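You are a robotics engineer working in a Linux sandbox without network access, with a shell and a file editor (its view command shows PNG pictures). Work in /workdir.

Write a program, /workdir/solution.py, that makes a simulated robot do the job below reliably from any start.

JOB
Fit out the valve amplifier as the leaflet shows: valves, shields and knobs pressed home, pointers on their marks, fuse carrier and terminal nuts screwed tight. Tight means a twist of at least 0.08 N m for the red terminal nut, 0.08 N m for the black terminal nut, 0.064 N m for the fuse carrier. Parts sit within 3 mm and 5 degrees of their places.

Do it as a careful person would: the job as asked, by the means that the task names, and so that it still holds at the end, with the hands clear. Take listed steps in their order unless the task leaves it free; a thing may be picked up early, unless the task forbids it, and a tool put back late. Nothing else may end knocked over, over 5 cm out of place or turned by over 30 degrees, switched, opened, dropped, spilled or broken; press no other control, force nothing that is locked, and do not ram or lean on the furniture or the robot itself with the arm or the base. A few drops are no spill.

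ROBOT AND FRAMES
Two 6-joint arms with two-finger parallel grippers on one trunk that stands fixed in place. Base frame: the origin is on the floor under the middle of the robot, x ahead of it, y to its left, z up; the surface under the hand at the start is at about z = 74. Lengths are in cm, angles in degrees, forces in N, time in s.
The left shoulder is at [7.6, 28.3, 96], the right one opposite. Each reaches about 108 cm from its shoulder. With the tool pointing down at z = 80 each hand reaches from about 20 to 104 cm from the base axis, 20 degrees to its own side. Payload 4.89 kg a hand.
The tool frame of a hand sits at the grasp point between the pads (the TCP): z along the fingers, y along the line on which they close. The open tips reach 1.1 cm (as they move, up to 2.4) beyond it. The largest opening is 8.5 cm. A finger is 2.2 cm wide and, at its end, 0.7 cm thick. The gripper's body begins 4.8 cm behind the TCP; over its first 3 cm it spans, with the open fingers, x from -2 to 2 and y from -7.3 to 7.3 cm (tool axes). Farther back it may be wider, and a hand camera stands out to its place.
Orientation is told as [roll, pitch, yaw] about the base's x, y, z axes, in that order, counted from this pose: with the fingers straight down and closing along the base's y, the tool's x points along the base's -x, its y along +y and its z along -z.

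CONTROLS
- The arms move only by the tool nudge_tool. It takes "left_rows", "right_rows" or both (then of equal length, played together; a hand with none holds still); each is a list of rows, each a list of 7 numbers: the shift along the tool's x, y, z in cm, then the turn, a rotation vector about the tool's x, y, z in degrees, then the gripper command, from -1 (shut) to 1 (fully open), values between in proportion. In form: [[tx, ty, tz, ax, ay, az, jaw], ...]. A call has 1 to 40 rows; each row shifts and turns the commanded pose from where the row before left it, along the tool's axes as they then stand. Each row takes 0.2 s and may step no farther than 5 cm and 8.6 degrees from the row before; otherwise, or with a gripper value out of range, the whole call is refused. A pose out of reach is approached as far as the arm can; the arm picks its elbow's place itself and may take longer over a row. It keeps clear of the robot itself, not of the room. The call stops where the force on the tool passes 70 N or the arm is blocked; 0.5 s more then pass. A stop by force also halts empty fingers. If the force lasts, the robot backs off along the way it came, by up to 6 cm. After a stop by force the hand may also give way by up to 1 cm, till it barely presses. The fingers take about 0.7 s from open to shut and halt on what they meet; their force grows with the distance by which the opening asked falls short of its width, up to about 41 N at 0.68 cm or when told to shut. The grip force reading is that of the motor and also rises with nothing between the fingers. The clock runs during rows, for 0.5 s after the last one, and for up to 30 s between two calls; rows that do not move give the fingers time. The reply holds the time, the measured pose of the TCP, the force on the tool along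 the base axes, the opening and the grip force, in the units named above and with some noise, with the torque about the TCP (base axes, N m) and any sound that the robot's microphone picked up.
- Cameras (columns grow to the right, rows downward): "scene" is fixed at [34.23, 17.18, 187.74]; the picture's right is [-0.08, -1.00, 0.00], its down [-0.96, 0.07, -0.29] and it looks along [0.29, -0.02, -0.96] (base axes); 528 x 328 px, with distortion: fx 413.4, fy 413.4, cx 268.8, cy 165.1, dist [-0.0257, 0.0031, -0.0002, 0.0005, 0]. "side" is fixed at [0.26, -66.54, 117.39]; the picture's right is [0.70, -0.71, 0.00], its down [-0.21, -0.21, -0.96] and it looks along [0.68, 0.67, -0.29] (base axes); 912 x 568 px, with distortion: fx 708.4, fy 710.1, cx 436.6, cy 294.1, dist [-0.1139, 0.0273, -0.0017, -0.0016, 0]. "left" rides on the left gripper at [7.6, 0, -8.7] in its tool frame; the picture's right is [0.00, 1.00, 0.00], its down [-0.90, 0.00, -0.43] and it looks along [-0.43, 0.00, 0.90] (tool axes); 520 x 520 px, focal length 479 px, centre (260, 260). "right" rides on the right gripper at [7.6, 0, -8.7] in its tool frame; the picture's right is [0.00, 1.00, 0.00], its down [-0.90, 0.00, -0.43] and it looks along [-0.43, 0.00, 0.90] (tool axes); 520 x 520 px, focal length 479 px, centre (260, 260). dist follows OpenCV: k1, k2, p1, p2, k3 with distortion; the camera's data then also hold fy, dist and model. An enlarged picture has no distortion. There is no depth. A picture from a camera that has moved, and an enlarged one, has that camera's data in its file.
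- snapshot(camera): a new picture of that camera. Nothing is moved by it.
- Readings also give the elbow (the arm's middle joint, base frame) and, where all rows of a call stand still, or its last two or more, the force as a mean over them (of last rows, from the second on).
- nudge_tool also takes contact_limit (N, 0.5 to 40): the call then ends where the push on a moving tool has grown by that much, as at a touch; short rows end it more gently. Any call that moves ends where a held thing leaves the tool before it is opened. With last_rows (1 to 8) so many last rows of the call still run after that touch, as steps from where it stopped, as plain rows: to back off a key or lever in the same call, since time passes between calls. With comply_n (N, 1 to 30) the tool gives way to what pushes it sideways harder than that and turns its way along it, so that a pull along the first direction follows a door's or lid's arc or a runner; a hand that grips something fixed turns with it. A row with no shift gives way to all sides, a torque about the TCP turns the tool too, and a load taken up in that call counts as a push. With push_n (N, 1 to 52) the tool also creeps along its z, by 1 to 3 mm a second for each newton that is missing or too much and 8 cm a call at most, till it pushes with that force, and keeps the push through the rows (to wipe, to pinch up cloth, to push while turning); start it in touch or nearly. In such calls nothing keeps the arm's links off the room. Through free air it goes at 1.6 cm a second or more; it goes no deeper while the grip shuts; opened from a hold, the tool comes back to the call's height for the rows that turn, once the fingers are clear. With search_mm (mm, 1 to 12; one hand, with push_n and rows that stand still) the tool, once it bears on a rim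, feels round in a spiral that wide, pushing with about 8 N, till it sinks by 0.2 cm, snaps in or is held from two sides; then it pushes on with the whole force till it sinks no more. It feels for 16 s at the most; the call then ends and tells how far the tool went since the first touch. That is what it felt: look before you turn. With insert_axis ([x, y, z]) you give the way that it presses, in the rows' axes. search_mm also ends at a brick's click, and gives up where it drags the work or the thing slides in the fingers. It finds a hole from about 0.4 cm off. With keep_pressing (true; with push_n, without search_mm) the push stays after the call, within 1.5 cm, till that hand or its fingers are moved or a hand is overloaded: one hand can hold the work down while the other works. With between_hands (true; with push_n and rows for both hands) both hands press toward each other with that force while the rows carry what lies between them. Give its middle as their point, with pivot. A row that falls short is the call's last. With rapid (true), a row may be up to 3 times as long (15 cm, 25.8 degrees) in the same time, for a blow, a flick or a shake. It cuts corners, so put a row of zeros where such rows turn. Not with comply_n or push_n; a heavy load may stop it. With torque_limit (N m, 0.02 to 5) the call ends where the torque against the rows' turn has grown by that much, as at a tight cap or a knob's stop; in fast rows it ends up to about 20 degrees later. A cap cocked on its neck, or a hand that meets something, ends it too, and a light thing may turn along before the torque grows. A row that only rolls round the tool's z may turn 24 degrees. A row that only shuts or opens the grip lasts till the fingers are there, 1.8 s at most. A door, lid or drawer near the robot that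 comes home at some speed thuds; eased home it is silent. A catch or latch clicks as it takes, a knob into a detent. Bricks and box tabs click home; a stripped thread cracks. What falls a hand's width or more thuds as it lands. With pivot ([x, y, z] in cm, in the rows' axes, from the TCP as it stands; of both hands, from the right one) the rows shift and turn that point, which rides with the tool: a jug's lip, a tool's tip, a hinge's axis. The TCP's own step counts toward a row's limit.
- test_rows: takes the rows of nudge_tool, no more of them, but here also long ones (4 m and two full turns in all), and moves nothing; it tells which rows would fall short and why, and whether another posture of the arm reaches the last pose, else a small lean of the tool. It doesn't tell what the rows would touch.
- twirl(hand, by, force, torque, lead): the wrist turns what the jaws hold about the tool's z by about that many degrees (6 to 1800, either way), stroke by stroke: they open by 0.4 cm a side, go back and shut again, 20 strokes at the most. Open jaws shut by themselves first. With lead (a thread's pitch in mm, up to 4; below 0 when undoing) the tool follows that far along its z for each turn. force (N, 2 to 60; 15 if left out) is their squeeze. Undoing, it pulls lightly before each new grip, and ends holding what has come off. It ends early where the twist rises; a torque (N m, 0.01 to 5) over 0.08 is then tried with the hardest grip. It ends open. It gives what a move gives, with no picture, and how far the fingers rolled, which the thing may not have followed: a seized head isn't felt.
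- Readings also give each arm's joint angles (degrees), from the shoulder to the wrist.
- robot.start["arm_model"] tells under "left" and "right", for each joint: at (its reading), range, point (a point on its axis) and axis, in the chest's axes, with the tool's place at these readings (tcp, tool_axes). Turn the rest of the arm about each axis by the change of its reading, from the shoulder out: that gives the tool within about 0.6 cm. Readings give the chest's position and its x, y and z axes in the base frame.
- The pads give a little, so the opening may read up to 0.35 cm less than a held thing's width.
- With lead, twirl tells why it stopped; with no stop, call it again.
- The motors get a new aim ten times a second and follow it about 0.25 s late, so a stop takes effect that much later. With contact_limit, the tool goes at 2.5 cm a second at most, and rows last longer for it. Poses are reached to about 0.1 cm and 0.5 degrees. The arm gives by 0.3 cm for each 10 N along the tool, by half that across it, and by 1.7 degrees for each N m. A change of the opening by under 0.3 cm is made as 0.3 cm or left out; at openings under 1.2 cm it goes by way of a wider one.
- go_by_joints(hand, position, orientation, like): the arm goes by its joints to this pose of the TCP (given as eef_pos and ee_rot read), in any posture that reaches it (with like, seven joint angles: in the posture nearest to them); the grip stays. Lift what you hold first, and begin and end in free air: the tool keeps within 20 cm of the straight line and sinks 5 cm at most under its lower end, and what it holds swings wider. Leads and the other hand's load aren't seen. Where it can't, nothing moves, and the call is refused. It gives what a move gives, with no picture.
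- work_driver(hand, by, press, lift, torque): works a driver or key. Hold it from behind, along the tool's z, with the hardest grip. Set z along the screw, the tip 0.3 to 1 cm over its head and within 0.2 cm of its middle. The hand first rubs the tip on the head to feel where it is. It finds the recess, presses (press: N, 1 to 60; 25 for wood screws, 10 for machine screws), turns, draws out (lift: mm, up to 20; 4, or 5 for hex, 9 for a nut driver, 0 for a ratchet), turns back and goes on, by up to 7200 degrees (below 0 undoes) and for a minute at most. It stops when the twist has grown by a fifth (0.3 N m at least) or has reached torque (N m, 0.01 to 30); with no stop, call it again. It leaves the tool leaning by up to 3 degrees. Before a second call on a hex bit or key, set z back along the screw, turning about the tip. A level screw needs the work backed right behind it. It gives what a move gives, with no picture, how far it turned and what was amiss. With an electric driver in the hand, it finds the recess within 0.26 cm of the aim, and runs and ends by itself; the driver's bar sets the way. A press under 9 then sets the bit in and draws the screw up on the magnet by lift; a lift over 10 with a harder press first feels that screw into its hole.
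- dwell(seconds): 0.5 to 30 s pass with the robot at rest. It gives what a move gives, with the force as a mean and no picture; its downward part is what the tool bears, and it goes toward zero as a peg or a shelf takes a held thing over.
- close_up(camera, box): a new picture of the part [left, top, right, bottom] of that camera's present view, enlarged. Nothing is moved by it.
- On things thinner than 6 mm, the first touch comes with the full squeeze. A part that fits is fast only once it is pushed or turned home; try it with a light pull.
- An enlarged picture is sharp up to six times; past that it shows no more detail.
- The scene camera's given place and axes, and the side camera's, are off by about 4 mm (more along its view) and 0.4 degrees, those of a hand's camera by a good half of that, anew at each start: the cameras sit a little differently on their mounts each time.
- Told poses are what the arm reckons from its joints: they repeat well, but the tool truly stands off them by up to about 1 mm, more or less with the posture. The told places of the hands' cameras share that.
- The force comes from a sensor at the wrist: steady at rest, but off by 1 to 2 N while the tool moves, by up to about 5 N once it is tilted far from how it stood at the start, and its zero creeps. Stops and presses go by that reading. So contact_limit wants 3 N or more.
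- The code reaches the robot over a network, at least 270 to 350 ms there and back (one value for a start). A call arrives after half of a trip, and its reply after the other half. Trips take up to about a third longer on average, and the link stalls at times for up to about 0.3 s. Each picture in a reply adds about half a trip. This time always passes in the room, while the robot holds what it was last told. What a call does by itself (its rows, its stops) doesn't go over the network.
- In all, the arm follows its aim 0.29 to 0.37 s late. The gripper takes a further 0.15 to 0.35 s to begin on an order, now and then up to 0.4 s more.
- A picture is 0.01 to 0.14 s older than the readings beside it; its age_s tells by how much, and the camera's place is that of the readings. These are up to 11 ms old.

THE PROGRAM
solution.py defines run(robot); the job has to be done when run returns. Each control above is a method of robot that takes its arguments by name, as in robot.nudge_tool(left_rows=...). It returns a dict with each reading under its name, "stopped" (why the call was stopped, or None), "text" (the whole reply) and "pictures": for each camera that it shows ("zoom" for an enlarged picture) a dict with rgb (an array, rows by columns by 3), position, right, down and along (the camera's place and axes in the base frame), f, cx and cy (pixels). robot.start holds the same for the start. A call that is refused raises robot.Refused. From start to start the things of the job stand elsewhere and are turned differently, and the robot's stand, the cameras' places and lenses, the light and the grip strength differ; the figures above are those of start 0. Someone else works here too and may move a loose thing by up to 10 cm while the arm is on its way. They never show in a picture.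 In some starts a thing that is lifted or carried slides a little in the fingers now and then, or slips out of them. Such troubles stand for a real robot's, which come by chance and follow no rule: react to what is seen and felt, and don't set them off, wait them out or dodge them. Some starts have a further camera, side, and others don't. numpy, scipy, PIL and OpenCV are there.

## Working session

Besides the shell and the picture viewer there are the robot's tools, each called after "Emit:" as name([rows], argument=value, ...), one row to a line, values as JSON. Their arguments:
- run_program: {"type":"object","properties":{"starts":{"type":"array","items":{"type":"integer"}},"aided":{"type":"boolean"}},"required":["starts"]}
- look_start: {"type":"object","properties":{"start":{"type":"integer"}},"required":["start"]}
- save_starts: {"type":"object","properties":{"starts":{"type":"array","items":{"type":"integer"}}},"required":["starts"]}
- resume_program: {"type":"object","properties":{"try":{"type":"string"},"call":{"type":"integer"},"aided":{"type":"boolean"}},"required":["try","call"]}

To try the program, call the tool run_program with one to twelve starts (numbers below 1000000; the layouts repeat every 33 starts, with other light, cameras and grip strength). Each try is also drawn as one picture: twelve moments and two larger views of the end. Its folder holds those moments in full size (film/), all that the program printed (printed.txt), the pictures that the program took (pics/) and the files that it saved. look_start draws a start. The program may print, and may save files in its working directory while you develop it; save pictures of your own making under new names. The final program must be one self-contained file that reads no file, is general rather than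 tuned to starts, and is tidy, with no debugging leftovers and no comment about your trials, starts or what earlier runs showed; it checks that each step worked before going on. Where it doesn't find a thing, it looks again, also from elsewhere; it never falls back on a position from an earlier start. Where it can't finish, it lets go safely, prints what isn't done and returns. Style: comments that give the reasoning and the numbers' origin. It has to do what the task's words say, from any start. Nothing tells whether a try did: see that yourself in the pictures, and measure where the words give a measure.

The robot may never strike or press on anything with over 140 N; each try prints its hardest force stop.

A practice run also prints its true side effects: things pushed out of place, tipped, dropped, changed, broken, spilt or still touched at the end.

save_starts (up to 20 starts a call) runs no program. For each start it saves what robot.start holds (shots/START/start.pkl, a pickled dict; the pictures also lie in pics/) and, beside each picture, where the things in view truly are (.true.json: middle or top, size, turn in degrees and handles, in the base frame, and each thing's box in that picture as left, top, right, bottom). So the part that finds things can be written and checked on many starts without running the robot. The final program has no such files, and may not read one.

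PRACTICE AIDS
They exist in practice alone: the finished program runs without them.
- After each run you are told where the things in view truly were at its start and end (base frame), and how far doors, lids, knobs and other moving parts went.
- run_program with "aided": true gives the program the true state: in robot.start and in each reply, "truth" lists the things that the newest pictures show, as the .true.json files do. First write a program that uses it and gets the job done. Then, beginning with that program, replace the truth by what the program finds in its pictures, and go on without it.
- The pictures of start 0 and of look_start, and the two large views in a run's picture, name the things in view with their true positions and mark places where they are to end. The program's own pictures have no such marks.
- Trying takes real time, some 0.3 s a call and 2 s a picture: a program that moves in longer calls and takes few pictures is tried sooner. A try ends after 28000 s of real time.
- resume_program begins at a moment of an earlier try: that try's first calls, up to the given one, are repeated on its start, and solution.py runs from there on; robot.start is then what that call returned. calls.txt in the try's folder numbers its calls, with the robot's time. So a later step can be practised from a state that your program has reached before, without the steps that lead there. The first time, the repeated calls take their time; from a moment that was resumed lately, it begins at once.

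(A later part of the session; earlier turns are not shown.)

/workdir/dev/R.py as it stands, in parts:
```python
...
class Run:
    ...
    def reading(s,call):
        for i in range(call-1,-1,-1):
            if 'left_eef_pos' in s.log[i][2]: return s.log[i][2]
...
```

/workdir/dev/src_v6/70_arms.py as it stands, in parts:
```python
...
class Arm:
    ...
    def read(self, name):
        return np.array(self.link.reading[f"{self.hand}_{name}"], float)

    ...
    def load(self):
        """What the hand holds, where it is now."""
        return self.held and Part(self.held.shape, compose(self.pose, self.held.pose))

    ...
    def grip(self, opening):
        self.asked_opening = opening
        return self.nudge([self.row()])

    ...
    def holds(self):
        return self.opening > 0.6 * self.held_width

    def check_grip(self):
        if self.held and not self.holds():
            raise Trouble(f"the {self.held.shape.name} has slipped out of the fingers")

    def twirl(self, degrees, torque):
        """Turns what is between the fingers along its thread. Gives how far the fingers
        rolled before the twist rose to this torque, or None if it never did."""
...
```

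```bash
cd /workdir; cat src/75_plans.py
```

```text
# ----------------------------------------------------------------------------
# Choosing how to take a part from one place to another
# ----------------------------------------------------------------------------

# A part is held across its diameter, so its axis lies in the pads' plane. The slant
# is the angle from the tool's z to the part's foot, towards the camera. With a slant
# of 45 degrees a lying part is picked up and stood upright with the hand leaning
# equally far, and the camera sees its foot. Only to get it out of a tight spot may a
# short part be held by its two ends; such a grip has no slant.
Grips = namedtuple("Grips", "held width slant cost")
# `pick` and `put` are the tool's poses at the two ends, each with the pose from
# which the hand comes in. `goal` is where that leaves the part.
Stop = namedtuple("Stop", "tool above")
Plan = namedtuple("Plan", "cost hand pick put goal opening width")
# A stroke moves a part over its ground with the shut fingertips. They come down at `pick`,
# behind the part to shove it or on top of it to roll it, and shift `by` so much.
Stroke = namedtuple("Stroke", "cost hand pick by rolls opening width", defaults=[0, 0])

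# How finely grips are tried: the step of the roll about the part's axis, the depths of
# the part's axis behind the fingertips, and the room left between pad and part as the
# hand comes down. In a tight spot a pad may graze the part, which then rolls aside.
Search = namedtuple("Search", "roll_step depths rooms")
ROOMY = Search(15, (0.05, 0.3, 0.6, 1.0, 1.4, 1.9), (0.55, 0.3))
TIGHT = Search(6, (0.05, 0.25, 0.45, 0.7), (0.25, 0.1))
# The hand comes down on a part, and leaves it, from this far off.
APPROACH = 5.0
# Let go from this height, a part comes to no harm; so the fingers may reach as far below it.
DROP = 0.35
# To shove a part, the shut fingers come down this far behind it. They are this thick
# across the two pads and the links that back them.
SHOVE_GAP, SHUT_THICKNESS = 0.4, 2.7
# A cloth's outline is measured to about half a centimetre, and a pad is 0.7 cm thick.
CLOTH_ROOM = 0.2
# Straight ahead and about halfway out, both arms can lean the hand any way.
EASY_PLACE = (50, 0)
# A plan costs about 1 with room to spare. From this cost on it is a last resort: the
# fingers would shut on a cloth, or the like has already failed twice.
POOR_PLAN = 4.5


@lru_cache
def grips_of(shape, search):
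    """The ways to hold a shape. A grip is the better, the longer the line on which
    the pads touch it, even if they are 1.5 mm off their aim."""
    s = np.arange(0.025, shape.length, 0.05)
    radii = np.array([shape.radius_at(a) for a in s])
    # Pins, domes and a nut's collar are no places to hold; a fuse's stem is, at a pinch.
    holdable = radii > (0 if shape is FUSE_CARRIER and search is TIGHT else min(0.85 * shape.radius, 1.4))
    heights = np.arange(shape.length - 0.15, 0, -0.6 if shape.length > 5 else -0.3)
    found = []
    for slant, height, depth in itertools.product(range(-135, 181, 15), heights, search.depths):
        R = turn((180 + slant) * Y)
        across, inward = np.abs((s - height) * R[0, 2]), depth - (s - height) * R[2, 2]
        # How far inside the pad's outline each point of the axis lies.
        inside = np.minimum.reduce([PAD_HALF_WIDTH - across, inward, PAD_LENGTH - inward])
        radius = radii[inside > -0.25].max()
        touched = (inside > 0.15) & (radii > radius - 0.06) & holdable
        held = Pose((tip_reach(2 * radius) - depth) * UP - height * R[:, 2], R)
        if touched.sum() > 5 and clearance(Part(shape, held).solids(), *hand_spheres(2 * radius + 0.5)) > 0.2:
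            # A grip also suffers from being far off the middle, and from being at the pads' very edge.
            cost = (1.2 * max(1 - 0.05 * touched.sum() / min(2.6, 0.75 * shape.length), 0)
                    + 0.2 * max(abs(s[touched].mean() - shape.length / 2) - 1.5, 0)
                    + 1.5 * max(min(0.8, 0.6 * radius) - inside[touched].max(), 0))
            found.append((held, round(2 * radius, 2), slant, cost))
    if search is TIGHT and shape in (RED_NUT, BLACK_NUT, FUSE_CARRIER, KNOB, SHIELD):
        for x, depth in itertools.product((0, -0.6, 0.6), search.depths[-2:]):
            foot = np.array([x, -shape.length / 2, tip_reach(shape.length) - depth])
            found.append((Pose(foot, axes_about(Y)), shape.length, np.nan, 1.5 + abs(x) - depth))
    held, *rest = zip(*found)
    return Grips(stack(held), *map(np.array, rest))


@lru_cache
def padded_hand(width, room):
    """The hand's spheres with the fingers open, but reaching as far as when they shut
    on this width. They are enlarged by a margin that grows from nothing at the tips."""
    centres, radii = hand_spheres(width + 2 * room)
    centres = centres + (tip_reach(width) - tip_reach(width + 2 * room)) * UP
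    behind_tips = tip_reach(width) - centres[:, 2]
    return centres, radii + min(0.8, 2.7 * room) * np.clip((behind_tips - 2) / 8, 0, 1)


class Planner:
    def __init__(self, bench):
        self.bench = bench
        self.failed = []  # poses of the tool in which something did not work

    @contextmanager
    def trying(self, stop):
        """Notes a stop as one to avoid if what is done there goes wrong."""
        try:
            yield
        except Trouble:
            self.failed.append(stop.tool)
            raise

    def failures(self, tools):
        """For each pose of the tool, how often something has failed in one much like it."""
        return sum((length(tools.p - tool.p) < 1.5) & (dot(tools.R[..., 2], tool.R[:, 2]) > 0.98)
                   & (np.abs(dot(tools.R[..., 1], tool.R[:, 1])) > 0.9) for tool in self.failed)

    def obstacles(self, hand, but):
        other = HANDS[1 - HANDS.index(hand)]
        return self.bench.obstacles(but) + arm_solids(other, PARKED[other], FULL_OPENING)

    def rate(self, hand, tools, widths, room, obstacles):
        """The cost of each of these poses of the tool; infinite where it can't be."""
        slack = posture(hand, tools).slack
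        lean = angle(tools.R[..., 2], -UP)
        costs = 0.6 * (lean / 60) ** 2 + np.clip(6 - slack, 0, 6) / 12 + 1.5 * self.failures(tools)
        costs[(slack < -1) | (lean > 80)] = np.inf
        for width in np.unique(widths):
            centres, radii = padded_hand(width, room)
            # The fingertips rule out most poses, so they are tried first.
            these, tips = (widths == width) & np.isfinite(costs), centres[:, 2] > tip_reach(width) - 1
            spheres = place(pick_out(tools, these), centres[tips]), radii[tips]
            # A cloth that lies at the fingertips may be pinched and carried along.
            pinches = clearance(self.bench.cloths, *spheres) < CLOTH_ROOM
            costs[these] += np.where(clearance(obstacles, *spheres) > room / 6, POOR_PLAN * pinches, np.inf)
            these &= np.isfinite(costs)
            poses = pick_out(tools, these)
            arm_centres, arm_radii = arm_spheres(hand, poses)
            spheres = np.concatenate([place(poses, centres), arm_centres], -2), np.append(radii, arm_radii + 1)
            gap = clearance(obstacles, *spheres)
            # To the rest of the hand a cloth gives way, but it is better left alone.
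            into_cloth = np.maximum(0.5 - clearance(self.bench.cloths, *spheres), 0)
            costs[these] += np.where((gap > room / 6) & (into_cloth < 2.5),
                                     2 * np.maximum(0.45 - gap, 0) + 1.2 * into_cloth, np.inf)
        return costs

    def stop(self, hand, tool, part, width, room, obstacles, upright_only=False):
        """The stop at this pose of the tool, or None. The open hand must be able to
        come in past the part, and the part to leave with the hand: straight up if
        that can be, else along the fingers."""
        centres, radii = padded_hand(width, room)
        load, load_radii = part.spheres()
        for way in (UP, -tool.R[:, 2])[:1 if upright_only else 2]:
            wish = shifted(tool, APPROACH * way)
            above = raised(hand, shifted(wish, (tool.p[2] - wish.p[2]) * UP), wish.p[2])
            poses = line(tool, above)(np.linspace(0, 1, 6))
            gaps = clearance(obstacles, load + (poses.p - tool.p)[:, None], load_radii)
            if (length(above.p - wish.p) < 1.6 and gaps.min() > min(gaps[0], 0) - 0.15
                    and clearance(obstacles + part.solids(), place(poses, centres), radii).min() > 0):
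                return Stop(tool, above)
        return None

    def transfer(self, part, goals, search=ROOMY, limit=POOR_PLAN, slants=None, keyed=False, but=()):
        """The best plan that brings the part to one of the goals, which are pairs of a
        pose and a cost, or None. Unless it is keyed, it may roll about its axis."""
        grips = grips_of(part.shape, search)
        chosen = np.isin(grips.slant, slants) | (slants is None)
        held, widths = pick_out(grips.held, chosen), grips.width[chosen]
        hold = inverse(Pose(held.p[:, None], held.R[:, None]))
        rolled = axes_about(part.axis) @ turn(np.arange(0, 360, search.roll_step)[:, None] * UP)
        picks = compose(Pose(part.pose.p, rolled), hold)
        own = np.repeat(grips.cost[chosen, None], len(rolled), 1)
        if keyed:
            # The pointer stands out from a knob's side, so it should not lie under a pad.
            own += 1.5 * (np.abs(dot(picks.R[..., 1], part.pose.R[:, 0])) > 0.75)
        widths = np.broadcast_to(widths[:, None], own.shape)
        best, least = None, limit
        for room, hand in itertools.product(search.rooms, HANDS):
            obstacles = self.obstacles(hand, [part, *but])
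            taking = own + ROOMY.rooms[0] - room + self.rate(hand, picks, widths, room, obstacles)
            rows = np.nonzero(taking.min(1) < least)[0]
            for goal, goal_cost in goals if len(rows) else ():
                puts = compose(Pose(goal.p, goal.R @ part.pose.R.T @ rolled), pick_out(hold, rows))
                putting = goal_cost + self.rate(hand, puts, widths[rows], room, obstacles)
                costs = taking[rows][:, :, None] + putting[:, None]
                if keyed:
                    costs[:, ~np.eye(len(rolled), dtype=bool)] = np.inf
                costs = costs.reshape(len(rows), -1)
                for k in np.argsort(costs.min(1))[:12]:
                    if costs[k].min() >= least:
                        break
                    i, j = divmod(costs[k].argmin(), len(rolled))
                    width = widths[rows[k], 0]
                    pick = self.stop(hand, pick_out(picks, (rows[k], i)), part, width, room, obstacles)
                    put = pick and self.stop(hand, pick_out(puts, (k, j)), Part(part.shape, goal),
                                             width, room, obstacles, upright_only=True)
                    if put:
                        least = costs[k].min()
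                        best = Plan(least, hand, pick, put, goal, width + 2 * room, width)
        return best

    def onto_seat(self, part, step, seat):
        """A plan that takes the part straight to its seat, or None. A threaded one
        only has to be set on its thread; it can be taken afresh to turn it."""
        goal = shifted(self.bench.home(step, seat), step.thread * UP)
        knob = part.shape is KNOB
        return self.transfer(part, [(goal, 0)], limit=np.inf, slants=[0] if knob else range(61), keyed=knob)

    def from_above(self, part, tips, width, room, rolls=(0,), closing=None):
        """The best hand to come down on a part, with the fingertips at this point when
        they are this far apart, and its stop. It must be free to roll on by these angles, and should
        close along this direction. Beyond an upright hand's reach it may lean a little."""
        best, least = (None, None), np.inf
        for hand, lean in itertools.product(HANDS, np.arange(0, 12, 1.5)):
            obstacles = self.obstacles(hand, [part, part.seat])
            axes = turn(lean * np.cross(UP, inward(hand, part.top))) @ tool_axes(0, 0, 0)
            axes = axes @ turn(np.arange(0, 360, 15)[:, None] * UP)
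            tools = Pose(tips - tip_reach(width) * axes[..., 2], axes)
            costs = lean / 3 + self.rate(hand, tools, np.full(len(axes), width), room, obstacles)
            costs = np.mean([np.roll(costs, -roll // 15) for roll in rolls], 0)
            costs += np.abs(posture(hand, tools).joints[:, 5] - rolls[-1] / 2) / 400
            if closing is not None:
                costs += 30 * np.maximum(np.abs(dot(axes[..., 0], closing)) - 0.13, 0)
            if costs.min() < least:
                tool = pick_out(tools, costs.argmin())
                best, least = (hand, Stop(tool, raised(hand, tool, tool.p[2] + APPROACH))), costs.min()
        return best

    def put_down(self, hand, held, width):
        """The best stop at which the part in this hand can be set down on the table."""
        obstacles, rolls = self.obstacles(hand, []), turn(np.arange(0, 360, 10)[:, None] * UP)
        best, least = None, np.inf
        for goal, goal_cost in self.resting_goals(held):
            tools = compose(Pose(goal.p, goal.R @ rolls), inverse(held.pose))
            costs = goal_cost + self.rate(hand, tools, np.full(len(rolls), width), 0.25, obstacles)
            if costs.min() < least:
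                tool = pick_out(tools, costs.argmin())
                best, least = Stop(tool, shifted(tool, APPROACH * UP)), costs.min()
        if best is None:
            raise Trouble(f"the {held.shape.name} can't be set down as it is held")
        return best

    def free_place(self, part):
        """A level place in front of the board that both hands reach with ease, clear of other things."""
        span = part.shape.length / 2 + 2
        xy = grid(np.arange(TABLE[0][0] + span + 3, BOARD[0][0] - span, 1.5), np.arange(-36, 37, 3))
        points = self.bench.at(*xy.T, 0)
        others = [solid for other in self.bench.parts if other is not part for solid in other.solids()]
        crowding = 3 - clearance(others + self.bench.cloths, points[:, None] + UP, span + 3)
        return points[(crowding + length(points[:, :2] - EASY_PLACE) / 20).argmin()]

    def resting_goals(self, part):
        """Poses in which to let the part go at a free place, with their costs. A stubby one had best
        stand; it lies halfway through being turned over, and stays on its head only if it must."""
        shape, spot = part.shape, self.free_place(part) + DROP * UP
        standing = Pose(spot, np.eye(3))
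        on_its_head = Pose(spot + shape.length * UP, axes_about(-UP))
        goals = [(standing, 0), (on_its_head, POOR_PLAN)] if shape.stubby else []
        for axis in heading(middles(8) * 360):
            foot = spot + shape.radius * UP - axis * shape.length / 2
            goals.append((Pose(foot, axes_about(axis)), 2 * shape.stubby))
        return goals

    def aside(self, part, limit=POOR_PLAN, but=()):
        """A plan that lays the part down where it can be taken in any way, or None."""
        # For a part on its head, to lie is a step forward.
        goals = [(goal, max(cost - 2 * (part.axis[2] < -0.5), 0)) for goal, cost in self.resting_goals(part)]
        return (self.transfer(part, goals, ROOMY, limit, but=but)
                or self.transfer(part, goals, TIGHT, limit, but=but))

    def next_move(self, part, step, seat):
        """The plan to carry out next, or None, and whether it ends on the seat: a detour
        by way of a free place pays if the straight way needs a very poor grip."""
        straight = self.onto_seat(part, step, seat)
        if straight and straight.cost < 2.6:
            return straight, True
        aside = self.aside(part)
        if straight and aside:
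            before, part.pose = part.pose, shifted(aside.goal, -DROP * UP)
            onward = self.onto_seat(part, step, seat)
            part.pose = before
            if not onward or aside.cost + onward.cost + 0.8 > straight.cost:
                return straight, True
        elif straight and straight.cost < POOR_PLAN:
            return straight, True
        return aside, False

    def in_the_way(self, part):
        """A loose neighbour that keeps the hand from this part and can be taken away."""
        def nearness(other):
            return clearance(other.solids(), *part.spheres()) + length(other.middle - part.middle) / 10

        for other in sorted((a for a in self.bench.loose() if a is not part), key=nearness)[:3]:
            if self.aside(part, but=[other]) and self.aside(other):
                return other
        return None

    def can_slide(self, part, by):
        """Whether the part can shift so much on level ground. It must not get any closer
        to what it touches already, though a cloth gives way."""
        centres, radii = part.spheres()
        path = line(part.pose, shifted(part.pose, by))(np.linspace(0, 1, 9))
        centres = centres + 0.2 * UP + (path.p - part.pose.p)[:, None]
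        gaps = [clearance(solids, centres, radii) for solids in (self.bench.obstacles([part]), self.bench.cloths)]
        return (all(gap.min() > min(gap[0], 0) - give for gap, give in zip(gaps, (0.1, 0.7)))
                and np.ptp(float_height(self.bench, part.shape, path)) < 0.2
                and within(self.bench.local(part.middle + by), TABLE, -part.shape.length))

    def stroke(self, part, tips, closing, by, rolls, cost):
        """The stroke that begins with the fingertips at this point, or None."""
        hand, stop = self.from_above(part, tips, 0, 0.05, closing=closing)
        if hand is None or self.failures(stop.tool) > 1:
            return None
        tools = line(stop.tool, shifted(stop.tool, by))(np.linspace(0, 1, 9))
        obstacles, (centres, radii) = self.obstacles(hand, [part]), hand_spheres(0)
        cost += self.rate(hand, tools, np.zeros(9), 0.05, obstacles).mean() / 4 + self.failures(stop.tool)
        room = clearance(obstacles + part.solids(), place(stop.tool, centres), radii)
        return Stroke(cost, hand, stop, by, rolls) if room > 0.12 and np.isfinite(cost) else None

    def strokes(self, part, way, distance):
        """The strokes that move a part this way, the better ones first."""
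        centres, radii = part.spheres()
        aside, skew = np.cross(UP, way), length(np.cross(way, part.axis)) * part.lies
        if part.lies and skew > 0.99:
            # Rolled, it moves half as far as the fingers and so falls back under them. It has
            # to stay 3 mm short of their edge, or it would be squeezed out.
            shape = part.shape
            along = np.linspace(0, shape.length, 50)
            widest = np.mean([s for s in along if shape.radius_at(s) > 0.97 * shape.radius])
            top, reach = part.pose.p + widest * part.axis + (shape.radius + 0.3) * UP, PAD_HALF_WIDTH - 0.3
            for behind in reach * np.linspace(1, -0.5, 6):
                yield self.stroke(part, top - behind * way, aside, 2 * (behind + reach) * way, True,
                                  1.5 - behind / 2)
        # Shoved askew, it turns and rolls on, so that its end can't be foreseen.
        back = (dot(centres - part.middle, way) - radii).min() - SHUT_THICKNESS / 2 - SHOVE_GAP
        tips = np.append((part.middle + back * way)[:2], (centres[:, 2] - radii).min() + 0.4)
        for offset in (0, 0.45, -0.45, 0.9, -0.9):
            yield self.stroke(part, tips + offset * aside, way, (distance + SHOVE_GAP) * way, False,
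                              distance / 10 + 2 * skew + abs(offset))

    def way_out(self, part):
        """The best stroke that brings a part to where it can be taken, or nearer to that; or None.
        It goes along or across the part, or along the bench, as the walls do."""
        if not part.lies and not part.shape.stubby:
            return None
        lines, found = [self.bench.frame.R[:, 0]] + [part.axis] * int(part.lies), []
        for way in heading(np.add.outer(bearing(np.array(lines)), np.arange(0, 360, 90)).ravel()):
            for distance in itertools.takewhile(lambda distance: self.can_slide(part, distance * way), (3, 6, 9)):
                stroke = next(filter(None, self.strokes(part, way, distance)), None)
                onward = stroke and self.aside(replace(part, pose=shifted(part.pose, distance * way)), but=[part])
                if onward:
                    found.append(stroke._replace(cost=stroke.cost + onward.cost))
                if onward or not stroke:
                    break
        return min(found, key=lambda stroke: stroke.cost, default=None)
```

```bash
cd /workdir; cat src/80_looking.py src/40_bench.py
```

```text
# ----------------------------------------------------------------------------
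# Looking
# ----------------------------------------------------------------------------

# The left camera's tour; the right one's is its mirror image. Each stop has a target in
# the bench frame, a distance, the camera's lean and the way it leans, and for three views
# of the chassis the way that the picture's foot faces, so that the mount can be told.
TOUR = [((-27, 13, 0), 42, 0, 0, None),
        ((-3, 5, DECK), 27, 25, 180, 0),
        ((-3, 6, DECK), 25, 15, 200, -100),
        ((-3, 8, DECK), 25, 30, 120, 90),
        ((10, 27, 0), 40, 10, 120, None),
        ((13, 41, 0), 42, 12, 150, None),
        ((-3, 44, 0), 42, 0, 0, None),
        ((-25, 38, 0), 42, 0, 0, None),
        ((-9, 24, 0), 40, 20, 180, None)]
# From this near a pixel is under half a millimetre, and the fingertips stay 8 cm off.
CLOSE, WIDE = 21, 38
# From here one hand looks at the other's work, with its fingers 20 cm clear of it.
ACROSS = 33


def leaning(lean, towards):
    return np.cos(np.radians(lean)) * UP + np.sin(np.radians(lean)) * heading(towards)


class Scout:
    """Takes the pictures that tell where things are, and keeps the bench up to date."""

    def __init__(self, link, bench, arms):
        self.link, self.bench, self.arms = link, bench, arms
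        self.casts = {}
        self.last_seen = {}  # for each shape, where a part went missing

    def arm_for(self, point):
        return self.arms["left" if point[1] > 0 else "right"]

    def prepare(self, view):
        view.expect(self.bench.obstacles(but=self.bench.loose()))
        classify(view, self.casts[view.source])
        return view

    def look(self, arm, target, distance, cost, facing=None):
        """Moves a camera to look at the target, and takes a picture."""
        arm.other.park()
        if not arm.look_at(target, distance, cost, facing):
            raise Trouble(f"the {arm.hand} camera can't get near enough to look")
        # Out here the fingers can open again, which they do as the arm moves on.
        arm.asked_opening = FULL_OPENING
        return arm.picture()

    def tour(self):
        views = []
        for arm in self.arms.values():
            side = SIDE[arm.hand]
            for (x, y, z), distance, lean, towards, facing in TOUR:
                target, wish = self.bench.at(x, side * y, z), self.bench.frame.R @ leaning(lean, side * towards)
                views.append(self.look(arm, target, distance, lambda eyes: angle(eyes - target, wish) / 12,
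                                       None if facing is None else heading(side * facing)))
        return views

    def scene(self):
        return View(self.link.call("snapshot", camera="scene")["pictures"]["scene"], "scene")

    def locate_bench(self):
        """Finds the board from above and then the chassis from close by. If that fails,
        the board is sought afresh, with the arms out of the way and in the hands'
        pictures too. Gives those pictures and the mounts of their cameras."""
        views, overview = [], View(self.link.robot.start["pictures"]["scene"], "scene")
        for _ in range(3):
            self.bench.frame, outline = find_board([overview] + views)
            if outline > 0.35:
                views = self.tour()
                find_sockets(self.bench, views)
                mounts, edges = calibrate(self.bench, views)
                if edges > 0.55:
                    return views, mounts
            for arm in self.arms.values():
                arm.park()
            overview = self.scene()
        raise Trouble("the chassis does not show clearly in the pictures")

    def survey(self):
        """Finds the chassis, the cameras' mounts, the leaflet, the cloths and the parts."""
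        bench = self.bench
        views, mounts = self.locate_bench()
        for view in views:
            view.expect(bench.furniture()[:-2])
        for hand, arm in self.arms.items():
            arm.mount = mounts[hand]
            self.casts[hand] = colour_cast([view for view in views if view.source == hand])
        for view in views:
            classify(view, self.casts[view.source])
        leaflet, outline = find_leaflet(bench, views)
        bench.leaflet = leaflet if outline > 0.3 else None
        views = [self.prepare(view) for view in views]
        bench.cloths = find_cloths(bench, views)
        bench.parts += find_parts(bench, views, KIT)

    def views_of(self, point, distance, axis=UP):
        """Pictures of a place, one after the other, each from a new side. Something that
        lies there along this axis is seen from its two ends first."""
        obstacles = [a for a in self.bench.obstacles() if a.distance(point) > 1]
        used = []

        def cost(eyes):
            rays = unit(eyes - point)
            costs = np.abs(angle(rays, UP) - 36) / 20 + 4 * hidden(obstacles, point, eyes)
            costs += sum(np.maximum(50 - angle(rays, ray), 0) / 12 for ray in used)
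            if len(used) < 2 and abs(axis[2]) < 0.5:
                end = -np.sign(dot(used[0], axis)) * dot(rays, axis) if used else np.abs(dot(rays, axis))
                costs += 4 * np.maximum(0.6 - end, 0)
            return costs

        arm = self.arm_for(point)
        while True:
            view = self.prepare(self.look(arm, point, distance, cost))
            used.append(unit(view.camera.p - point))
            yield view

    def forget(self, part):
        self.bench.parts.remove(part)
        self.last_seen[part.shape] = part.middle

    def examine(self, part):
        """Measures a loose part from close by, with its neighbours. If it is not there
        any more, it is forgotten. Tells whether it is there."""
        views = []
        for view in itertools.islice(self.views_of(part.middle, CLOSE, part.axis), 4):
            views.append(view)
            if len(views) > 1:
                seen, score = measured(self.bench, part, views)
                if score < LEAST_MERIT or (score > SURE_MERIT and way_up_is_clear(seen, views)):
                    break
        if score < CLOSE_MERIT:
            self.forget(part)
            self.bench.parts += find_parts(self.bench, views, self.bench.missing(), part.middle, 14)
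            return False
        part.pose = seen.pose
        for other in self.bench.loose():
            if other is not part and all(view.shows(other.middle) for view in views):
                seen, edges = fitted(other, views, [0.5] * 3 + [0.3] * 3)
                if merit(self.bench, seen, views, edges) > SURE_MERIT:
                    other.pose = seen.pose
        return True

    def search(self, shape):
        """Looks for what is missing till a part of this shape turns up: round where
        one was last seen, and then all over the table."""
        bench, views, last_seen = self.bench, [], self.last_seen.pop(shape, None)
        if last_seen is not None:
            last_seen = np.append(last_seen[:2], TABLE_HEIGHT + 3)
            views += itertools.islice(self.views_of(last_seen, WIDE), 3)
            bench.parts += find_parts(bench, views, bench.missing(), last_seen, 20)
        if shape in bench.missing():
            views += map(self.prepare, self.tour())
            # With so many views it also shows which of the other parts have been moved.
            bench.parts = [part for part in bench.parts if part.seat]
            bench.parts += find_parts(bench, views, bench.missing())

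    def confirm(self, part, view):
        """The loose part as one more view shows it. It rests where it did, so it can
        only have shifted on the level and turned."""
        points, _, seen = part.shape.edges(part.pose.p, part.axis, view.camera.p)
        if (seen & view.shows(points)).sum() < 0.3 * seen.sum():
            return part
        seen, edges = fitted(part, [view], [0.4, 0.4, 0.02, 0.01, 0.01, 0.2])
        if merit(self.bench, seen, [view], edges) < LEAST_MERIT or length(seen.middle - part.middle) > 0.6:
            raise Trouble(f"the {part.shape.name} is no longer where it was")
        return seen

    def put_right(self, view, seat):
        """The view, with its camera put right by the seats in it, this one counting most.
        If they are off by more than a camera can be, it is the chassis that has shifted."""
        bench = self.bench
        loads = [solid for arm in self.arms.values() if arm.held for solid in arm.load().solids()]
        view.expect(bench.obstacles(but=SEATS) + loads)
        outline = bench_outlines(bench, view, SEATS)
        if len(outline[0]) > 50 and support([find_edges(view, *outline, 0.25)], 0.1) < 0.45:
            drag, edges = find_drag(bench, view)
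            spot = np.array([seat.x, seat.y, 0])
            shift = bench.chassis.R @ (drag.p + drag.R @ spot - spot)
            # Across its line of sight a camera can be off by 1.5 mm and 0.7 degrees.
            sight = bench.foot_of(seat) - view.camera.p
            if edges > 0.45 and length(np.cross(shift, unit(sight))) > 0.15 + 0.012 * length(sight):
                bench.drag_chassis(drag)
                view.expect(bench.obstacles(but=SEATS) + loads)
        near = [a for a in SEATS if np.hypot(a.x - seat.x, a.y - seat.y) < 9]
        drift = np.zeros(3)
        for reach in (0.25, 0.15, 0.1):
            outlines = [bench_outlines(bench, view, seats) for seats in (near, [seat])]
            found = [find_edges(view, *outline, reach) for outline in outlines if len(outline[0]) > 5]
            if found:
                step = robust_step(-np.vstack([a.normals for a in found]), found, reach / 2, drift, [0.07] * 3)
                view.camera, view.tool = shifted(view.camera, step), shifted(view.tool, step)
                drift += step
        return self.prepare(view)

    def view_of_seat(self, arm, seat):
        return self.put_right(arm.picture(), seat)

    def side_views(self, arm, seat):
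        """What this arm holds over the seat, as the other hand sees it across the first one's
        line of sight, which tells how far along that line it is. Empty if it can't look."""
        load = arm.load()
        rim = self.bench.foot_of(seat) + seat.shape.length * UP
        marks = np.vstack([np.linspace(load.pose.p, load.top, 4), rim])
        sight = compose(arm.pose, CAMERA).p - load.middle
        solids = self.bench.obstacles(but=[seat, *(a for a in self.bench.parts if a.seat is seat)]) + arm.solids()

        def cost(eyes):
            unseen = np.mean([hidden(solids, mark, eyes) for mark in marks], 0)
            off_square = np.abs(angle(eyes - marks[0], sight) - 90)
            return np.where((unseen < 0.7) & (off_square < 50), 5 * unseen + off_square / 25, np.inf)

        views = []
        with suppress(Trouble):
            if arm.other.look_at(marks.mean(0), ACROSS, cost):
                views.append(self.put_right(arm.other.picture(enlarged=True), seat))
        arm.other.park()
        return views

    def inspect(self, part, step, arm=None):
        """Measures a part that should be on its seat, first from where this arm is. What
        is missing or looks wrong is looked at from other sides too. If the part is not
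        there, it is forgotten. Tells whether it is there."""
        bench, seat, views = self.bench, part.seat, []
        others = self.views_of(part.middle, CLOSE)
        for _ in range(3):
            view = self.put_right(arm.picture() if arm and not views else next(others), seat)
            view.expect(bench.obstacles(but=[part]))
            views.append(view)
            seen, edges = seen_on_seat(bench, step, seat, views)
            there = edges > max(bareness(bench, seen, seat, views), LEAST_MERIT)
            if there and edges > SURE_MERIT and not bench.misfit(replace(part, pose=seen.pose), step):
                break
        if there:
            part.pose = seen.pose
        else:
            self.forget(part)
        return there
# ----------------------------------------------------------------------------
# The bench
# ----------------------------------------------------------------------------

# The table, the board with its racks and the chassis are laid out as one, and are found
# as one. They are given in the bench frame: its origin is on the table under the middle
# of the chassis, and x runs from the front of the chassis to its rear. The sizes are
# measured in the hand cameras' pictures.
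TABLE_HEIGHT = 74.0
MAT, DECK = 0.8, 6.0
TABLE = ((-48, 36), (-61.5, 61.5), (-5, 0))
BOARD = ((-20.5, 12.5), (-41, 41), (0, MAT))
GREEN_MAT = ((-20, 12), (-40.5, 40.5), (0, MAT + 0.01))
RACKS = [((3.5, 8.5), (20, 40), (MAT, 2.2)), ((3.5, 8.5), (-35, -22), (MAT, 2.2)),
         ((-5.8, -2.2), (23.5, 36), (MAT, 3.0)), ((-5.8, -2.2), (-27.5, -22.5), (MAT, 3.0))]
# The holes in the racks: x, y, the height of the rim, and the radius.
RACK_HOLES = np.array([(6, y, 2.2, 1.07) for y in (23, 30, 37, -25, -32)]
                      + [(-4, 33.5, 3.0, 0.65), (-4, -25, 3.0, 0.65), (-4, 25.5, 3.0, 0.35)])
CHASSIS = ((-10, 10), (-17, 17), (MAT, DECK))
CREAM_DECK = ((-9.8, 9.8), (-15.5, 15.5), (MAT, DECK + 0.01))
TRANSFORMERS = [((3.3, 9.3), (-1.4, 6), (DECK, 12.2)), ((3.3, 9.3), (7.5, 15), (DECK, 12.2))]

# The seats on the chassis: what each is and where it stands.
Seat = namedtuple("Seat", "name shape x y")
RED_POST = Seat("red post", POST, 6.8, -7.0)
BLACK_POST = Seat("black post", POST, 6.8, -13.0)
HOLDER = Seat("fuse holder", FUSE_HOLDER, -6.8, 14.2)
SHAFTS = [Seat(name + " shaft", SHAFT, -6.6, y)
          for name, y in (("volume", -13.2), ("treble", -7.8), ("bass", -2.4))]
PREAMPS = [Seat(name + " preamp socket", SMALL_SOCKET, -6.8, y)
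           for name, y in (("left", 8.8), ("right", 3.4))]
RECTIFIER_SOCKET = Seat("rectifier socket", POWER_SOCKET, -0.8, 13.0)
POWERS = [Seat(f"power socket {k + 1}", POWER_SOCKET, -0.8, y)
          for k, y in enumerate((6.2, 0.2, -5.8, -11.8))]
SEATS = [RED_POST, BLACK_POST, HOLDER, RECTIFIER_SOCKET] + SHAFTS + PREAMPS + POWERS


@dataclass(frozen=True, eq=False)
class Step:
    """One of the leaflet's steps: a kind of part and the seats that it goes on."""
    shape: Shape
    seats: list
    rim: float  # the height of its foot over the deck where it first meets its seat
    home: float  # the same when it is home
    push: float  # how hard it is pushed while it is held, in N
    thread: float = 0.0  # how much of that way its thread draws it down
    torque: float = None  # half as much again as the job asks, for the error of the wrist's reading

    @property
    def travel(self):
        """How far it is pushed into its seat."""
        return self.rim - self.home - self.thread


# A thread needs only a light push to start. Along a part the pads hold about 30 N, but less
# on a shield's smooth steel; a leaning hand that slid down it would strike the chassis.
STEPS = [Step(RED_NUT, [RED_POST], 2.2, 0.8, 7, 0.65, 0.12),
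         Step(BLACK_NUT, [BLACK_POST], 2.2, 0.8, 7, 0.65, 0.12),
         Step(FUSE_CARRIER, [HOLDER], 2.2, 0.2, 7, 0.3, 0.096),
         Step(KNOB, SHAFTS, 1.6, 0.3, 30),
         Step(SMALL_VALVE, PREAMPS, 0.9, 0.2, 30),
         Step(SHIELD, PREAMPS, 5.6, 0.05, 16),
         Step(RECTIFIER, [RECTIFIER_SOCKET], 1.2, 0.1, 30),
         Step(POWER_VALVE, POWERS, 1.2, 0.1, 30)]
THREAD_PITCH = 1.0  # in mm
# The job allows 0.3 cm and 5 degrees; the rest is left for the error of measuring.
HOME_TOLERANCE, ANGLE_TOLERANCE = 0.25, 3.5
KIT = [step.shape for step in STEPS for _ in step.seats]

# The leaflet is a card stand behind the chassis, whose place varies. Its frame is
# at the middle of the front foot; the printed face leans back over a base sheet.
LEAFLET_HALF_WIDTH, LEAFLET_DEPTH, LEAFLET_SLANT, LEAFLET_LEAN = 20.8, 17.5, 30.5, 27.0

# The robot's shoulder beam and column, in the base frame.
TRUNK = box(IDENTITY, (-20, 14), (-50, 50), (0, 100))


def within(xy, extent, margin=0.0):
    (x0, x1), (y0, y1), _ = extent
    x, y = xy[..., 0], xy[..., 1]
    return (x > x0 - margin) & (x < x1 + margin) & (y > y0 - margin) & (y < y1 + margin)


def ground_height(xy):
    """The height of what a thing would rest on, in the bench frame."""
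    height = np.zeros(xy.shape[:-1])
    for extent in [BOARD, *RACKS, CHASSIS, *TRANSFORMERS]:
        height = np.where(within(xy, extent), extent[2][1], height)
    return height


def level_frame(x, y, z, yaw):
    p = np.stack(np.broadcast_arrays(x, y, z), -1).astype(float)
    return Pose(p, turn(np.asarray(yaw, float)[..., None] * UP))


def leaflet_face(frame):
    """The frame of the printed face: z runs up along it."""
    return Pose(frame.p, frame.R @ turn(LEAFLET_LEAN * Y))


class Bench:
    """Where the fixed things stand, and what is known of the loose ones."""

    def __init__(self, frame=None):
        self.frame = frame
        self.dragged = IDENTITY  # how far the chassis, which stands loose, has shifted since
        self.leaflet = None
        self.cloths = []
        self.parts = []

    @property
    def chassis(self):
        return compose(self.frame, self.dragged)

    def drag_chassis(self, by):
        """Notes a shift of the chassis, along its own axes, with all that is on it."""
        back = inverse(self.chassis)
        self.dragged = compose(self.dragged, by)
        for part in self.parts:
            if part.seat:
                part.pose = compose(compose(self.chassis, back), part.pose)

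    def at(self, x, y, z):
        return self.frame.p + np.stack(np.broadcast_arrays(x, y, z), -1) @ self.frame.R.T

    def local(self, points):
        return (points - self.frame.p) @ self.frame.R

    def foot_of(self, seat):
        return self.chassis.p + self.chassis.R @ (seat.x, seat.y, DECK)

    def home(self, step, seat):
        """The pose of a part that is home. A knob's mark is straight behind its shaft."""
        return Pose(self.foot_of(seat) + step.home * UP, self.chassis.R)

    def pointer_error(self, part):
        """How far a knob must turn, seen from above, to point at its mark."""
        if part.shape is not KNOB:
            return 0.0
        return wrap(bearing(self.chassis.R[:, 0]) - bearing(part.pose.R[:, 0]))

    def misfit(self, part, step):
        """What looks wrong about a part on its seat, or None. Till it is fast, it may well stand high."""
        if abs(self.pointer_error(part)) > ANGLE_TOLERANCE:
            return "points beside its mark"
        if angle(part.axis, UP) > ANGLE_TOLERANCE:
            return "leans"
        if part.fast and part.pose.p[2] > self.home(step, part.seat).p[2] + HOME_TOLERANCE:
            return "stands too high"
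        return None

    def flaw(self, part, step):
        """What is still wrong with a part on its seat, or None."""
        if part.fast:
            return self.misfit(part, step)
        return "is not tight" if step.thread else "has not snapped in"

    def on_seat(self, step, seat):
        return next((a for a in self.parts if a.shape is step.shape and a.seat is seat), None)

    def loose(self, shape=None):
        return [a for a in self.parts if a.seat is None and shape in (None, a.shape)]

    def missing(self):
        """The shapes of the parts whose places are not known."""
        shapes = list(KIT)
        for part in self.parts:
            shapes.remove(part.shape)
        return shapes

    def furniture(self):
        solids = [box(frame, *extent, material) for frame, material, extents in (
            (self.frame, "wood", [TABLE, BOARD, *RACKS]), (self.frame, "mat", [GREEN_MAT]),
            (self.chassis, None, [CHASSIS, *TRANSFORMERS]), (self.chassis, "deck", [CREAM_DECK]))
            for extent in extents]
        if self.leaflet is None:
            # Not measured yet: allow for wherever it may stand behind the chassis.
            foot, half_width = Pose(self.at(12.5, 0, 0), self.frame.R), LEAFLET_HALF_WIDTH + 8
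        else:
            foot, half_width = self.leaflet, LEAFLET_HALF_WIDTH + 0.3
        width = (-half_width, half_width)
        return solids + [box(leaflet_face(foot), (-0.3, 3), width, (-1, LEAFLET_SLANT + 0.5)),
                         box(foot, (0, LEAFLET_DEPTH + 0.5), width, (0, 0.2))]

    def obstacles(self, but=()):
        """Everything solid on the bench, but for some seats and parts."""
        solids = self.furniture() + [TRUNK]
        for seat in SEATS:
            if seat not in but:
                solids += [cylinder(self.chassis, seat.x, seat.y, a.r0, (DECK + a.s0, DECK + a.s1))
                           for a in seat.shape.sections]
        for part in self.parts:
            if part not in but:
                solids += part.solids()
        return solids
```

```bash
cd /workdir; grep -rh "left the tool" runs/*/notes.txt 2>/dev/null | cut -c1-330 | tail -20; echo; cat dev/audit.py; cat dev/n.py
```

```text
[431 t1498]     . nudge r {'push_n': 30} [ 70.83 -13.82  86.29] F [ 1.  -2.3 -5.7] w 2.76 the right tool went since the first touch: [0.13, -0.03, -0.19]; stopped in row 8 (right hand): the held thing left the tool; the commanded pose is now the measured one
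[410 t1454]     . nudge r  [ 75.68 -51.9   82.47] F [ 3.1 -1.2 -0.8] w 0.0 stopped in row 6 (right hand): the held thing left the tool; the commanded pose is now the measured one
[318 t1229]     . nudge l  [90.67 43.99 86.04] F [-0.9  0.6 -0.6] w 0.0 heard: thud; stopped in row 5 (left hand): the held thing left the tool; the commanded pose is now the measured one
[193 t927]     . nudge l  [ 49.74 -18.43  83.42] F [-0.9  0.2  0.5] w 0.0 stopped in row 14 (left hand): the held thing left the tool; the commanded pose is now the measured one
[230 t1030]     . nudge r  [49.73  0.44 81.6 ] F [ 0.1 -0.8  0.1] w 0.0 stopped in row 18 (right hand): the held thing left the tool; the commanded pose is now the measured one
[504 t1698]     . nudge r  [ 86.6  -31.89  82.64] F [-0.8  0.9 -1.5] w 0.0 stopped in row 6 (right hand): the held thing left the tool; the commanded pose is now the measured one
[473 t1649]     . nudge r  [ 97.97 -39.63  82.57] F [-0.4  0.1  1. ] w 0.0 stopped in row 6 (right hand): the held thing left the tool; the commanded pose is now the measured one
[71 t351]     . nudge r  [69.03 -0.28 87.37] F [-0.3  0.2  0. ] w 0.0 heard: thud; stopped in row 7 (right hand): the held thing left the tool; the commanded pose is now the measured one
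[252 t1021]     . nudge r  [46.85 -1.22 81.4 ] F [-1.9  2.   1.7] w 0.0 stopped in row 5 (right hand): the held thing left the tool; the commanded pose is now the measured one
[142 t757]     . nudge l  [ 64.49 -22.96  84.06] F [-0.5  0.   0.3] w 0.0 stopped in row 17 (left hand): the held thing left the tool; the commanded pose is now the measured one
[397 t1464]     . nudge r  [ 94.13 -31.13  83.34] F [-0.4  0.9  0.3] w 0.0 stopped in row 6 (right hand): the held thing left the tool; the commanded pose is now the measured one
[413 t1504]     . nudge r  [102.22 -34.83  89.54] F [ 0.3 -0.9 -0.5] w 0.0 stopped in row 6 (right hand): the held thing left the tool; the commanded pose is now the measured one
[428 t1541]     . nudge r  [103.86 -36.84  82.53] F [ 0.8 -1.1 -0.4] w 0.0 stopped in row 6 (right hand): the held thing left the tool; the commanded pose is now the measured one
[70 t333]     . nudge r  [43.7  12.05 90.54] F [ 1.3  1.3 -1.9] w 0.0 heard: thud; stopped in row 6 (right hand): the held thing left the tool; the commanded pose is now the measured one
[149 t791]     . nudge l  [ 63.39 -27.99  87.13] F [-0.5 -0.6  0.9] w 0.0 stopped in row 5 (left hand): the held thing left the tool; the commanded pose is now the measured one
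[327 t1289]     . nudge l  [ 90.72  27.44 100.71] F [ 1.3 -1.1 -0.6] w 0.0 stops so far: 1, the hardest at 105 N; stopped in row 7 (left hand): the held thing left the tool; the commanded pose is now the measured one
[234 t1041]     . nudge l  [69.12 23.08 89.72] F [-0.3 -0.8 -1.5] w 0.0 heard: thud; stopped in row 12 (left hand): the held thing left the tool; the commanded pose is now the measured one
[450 t1644]     . nudge r  [ 94.17 -30.55  82.77] F [ 0.2 -0.4  1. ] w 2.08 stopped in row 6 (right hand): the held thing left the tool; the commanded pose is now the measured one
[450 t1644] TROUBLE the right arm was stopped on its way: stopped in row 6 (right hand): the held thing left the tool; the commanded pose is now the measured one
[278 t1152]     . nudge r  [ 80.19 -40.12  82.53] F [ 0.3 -0.3 -0.8] w 0.0 stopped in row 6 (right hand): the held thing left the tool; the commanded pose is now the measured one

"""audit.py batch: per try, snaps/pops/thuds heard, twirl endings, hardest force read, troubles"""
import sys,glob,pickle,re,numpy as np
for d in sorted(glob.glob('/workdir/runs/'+sys.argv[1]+'*')):
    L=pickle.load(open(d+'/log.pkl','rb')); N=open(d+'/notes.txt').read()
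    heard=' '.join(str(r.get('heard')) for _,_,r,*_ in L)
    other=set(re.findall('[a-z]+',heard))-{'one','snap','pop','thud'}
    tw=[(k,r['fingers rolled'],'torque' in (r['stopped'] or ''),a['torque']) for k,(c,a,r,*_) in enumerate(L) if c=='twirl']
    last=[t for i,t in enumerate(tw) if i==len(tw)-1 or tw[i+1][0]!=t[0]+1]
    F=max(np.linalg.norm(r[h+'_ft_force']) for _,_,r,*_ in L for h in ('left','right') if h+'_ft_force' in r)
    print(d[-8:],'snap',heard.count('snap'),'pop',heard.count('pop'),'thud',heard.count('thud'),other or '','twirl ends',[(t[1],t[2]) for t in last],'maxF %.0f'%F)
    for l in N.splitlines():
        if re.search('TROUBLE|DRAG|SKIPPED|STRAIGHT|TURNED|way_out|in_the_way|passed its limit|Traceback',l): print('      ',l[:150])
"""n.py run [from to] [-v]: compact notes"""
import sys,re,glob
a=[x for x in sys.argv[1:] if x!='-v']; v='-v' in sys.argv
lo,hi=(int(a[1]),int(a[2])) if len(a)>2 else (0,10**9)
for l in open(glob.glob(f'/workdir/runs/{a[0]}')[0]+'/notes.txt'):
    m=re.match(r'\[(\d+) ',l)
    if m and not lo<=int(m[1])<=hi: continue
    l=re.sub(r"(left|right) joints allow a turn about the tool's z of: \[[^\]]*\];? ?",'',l.rstrip())
    l=re.sub(r"stopped in row (\d+) \(\w+ hand\): the force on the tool changed by as much as was asked.*",r'TOUCH r\1',l)
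    l=re.sub(r'the \w+ tool went since the first touch','went',l); l=re.sub(' +',' ',l)
    if not v and re.search(r' w [\d.]+ ?$',l) and 'nudge' in l and 'push' not in l: continue
    print(l[:250])
```

```bash
cd /workdir; python - <<'E'
p='src/70_arms.py'
s=open(p).read()
old='''    def check_grip(self):
        if self.held and not self.holds():
'''
new='''    def check_grip(self):
        if self.held and "left the tool" in (self.link.reading["stopped"] or ""):
            # The call ended at once; only when the fingers have had time to shut does the opening tell.
            self.grip(0)
        if self.held and not self.holds():
'''
assert s.count(old)==1
open(p,'w').write(s.replace(old,new))
E
python - <<'E'
import pickle,glob
L=pickle.load(open('/workdir/runs/025_start298/log.pkl','rb'))
import collections
print(collections.Counter((c,'stopped' in r,'left_eef_pos' in r) for c,a,r,*_ in L))
for k in range(448,454):
    c,a,r,*_=L[k]; print(k,c,r.get('right_grip_width'),r.get('right_eef_pos'),r.get('stopped'))
E
python dev/build.py dev/log.py; awk 'length>120' src/*.py | wc -l; cd dev; timeout 500 python dry.py 8 2>&1 | tail -5
```

```text
Counter({('nudge_tool', True, True): 370, ('snapshot', True, False): 145, ('close_up', True, False): 13, ('twirl', True, True): 10})
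448 nudge_tool 3.25 [94.23, -30.57, 77.86] None
449 nudge_tool 2.08 [94.17, -30.55, 82.77] stopped in row 6 (right hand): the held thing left the tool; the commanded pose is now the measured one
450 nudge_tool 0.0 [48.3, -3.36, 82.34] None
451 nudge_tool 0.0 [40.79, 4.81, 101.17] None
452 snapshot None None None
453 nudge_tool 8.53 [60.51, -5.41, 100.61] None
0
8 left 0 robot time 1319.4 cpu 18
```

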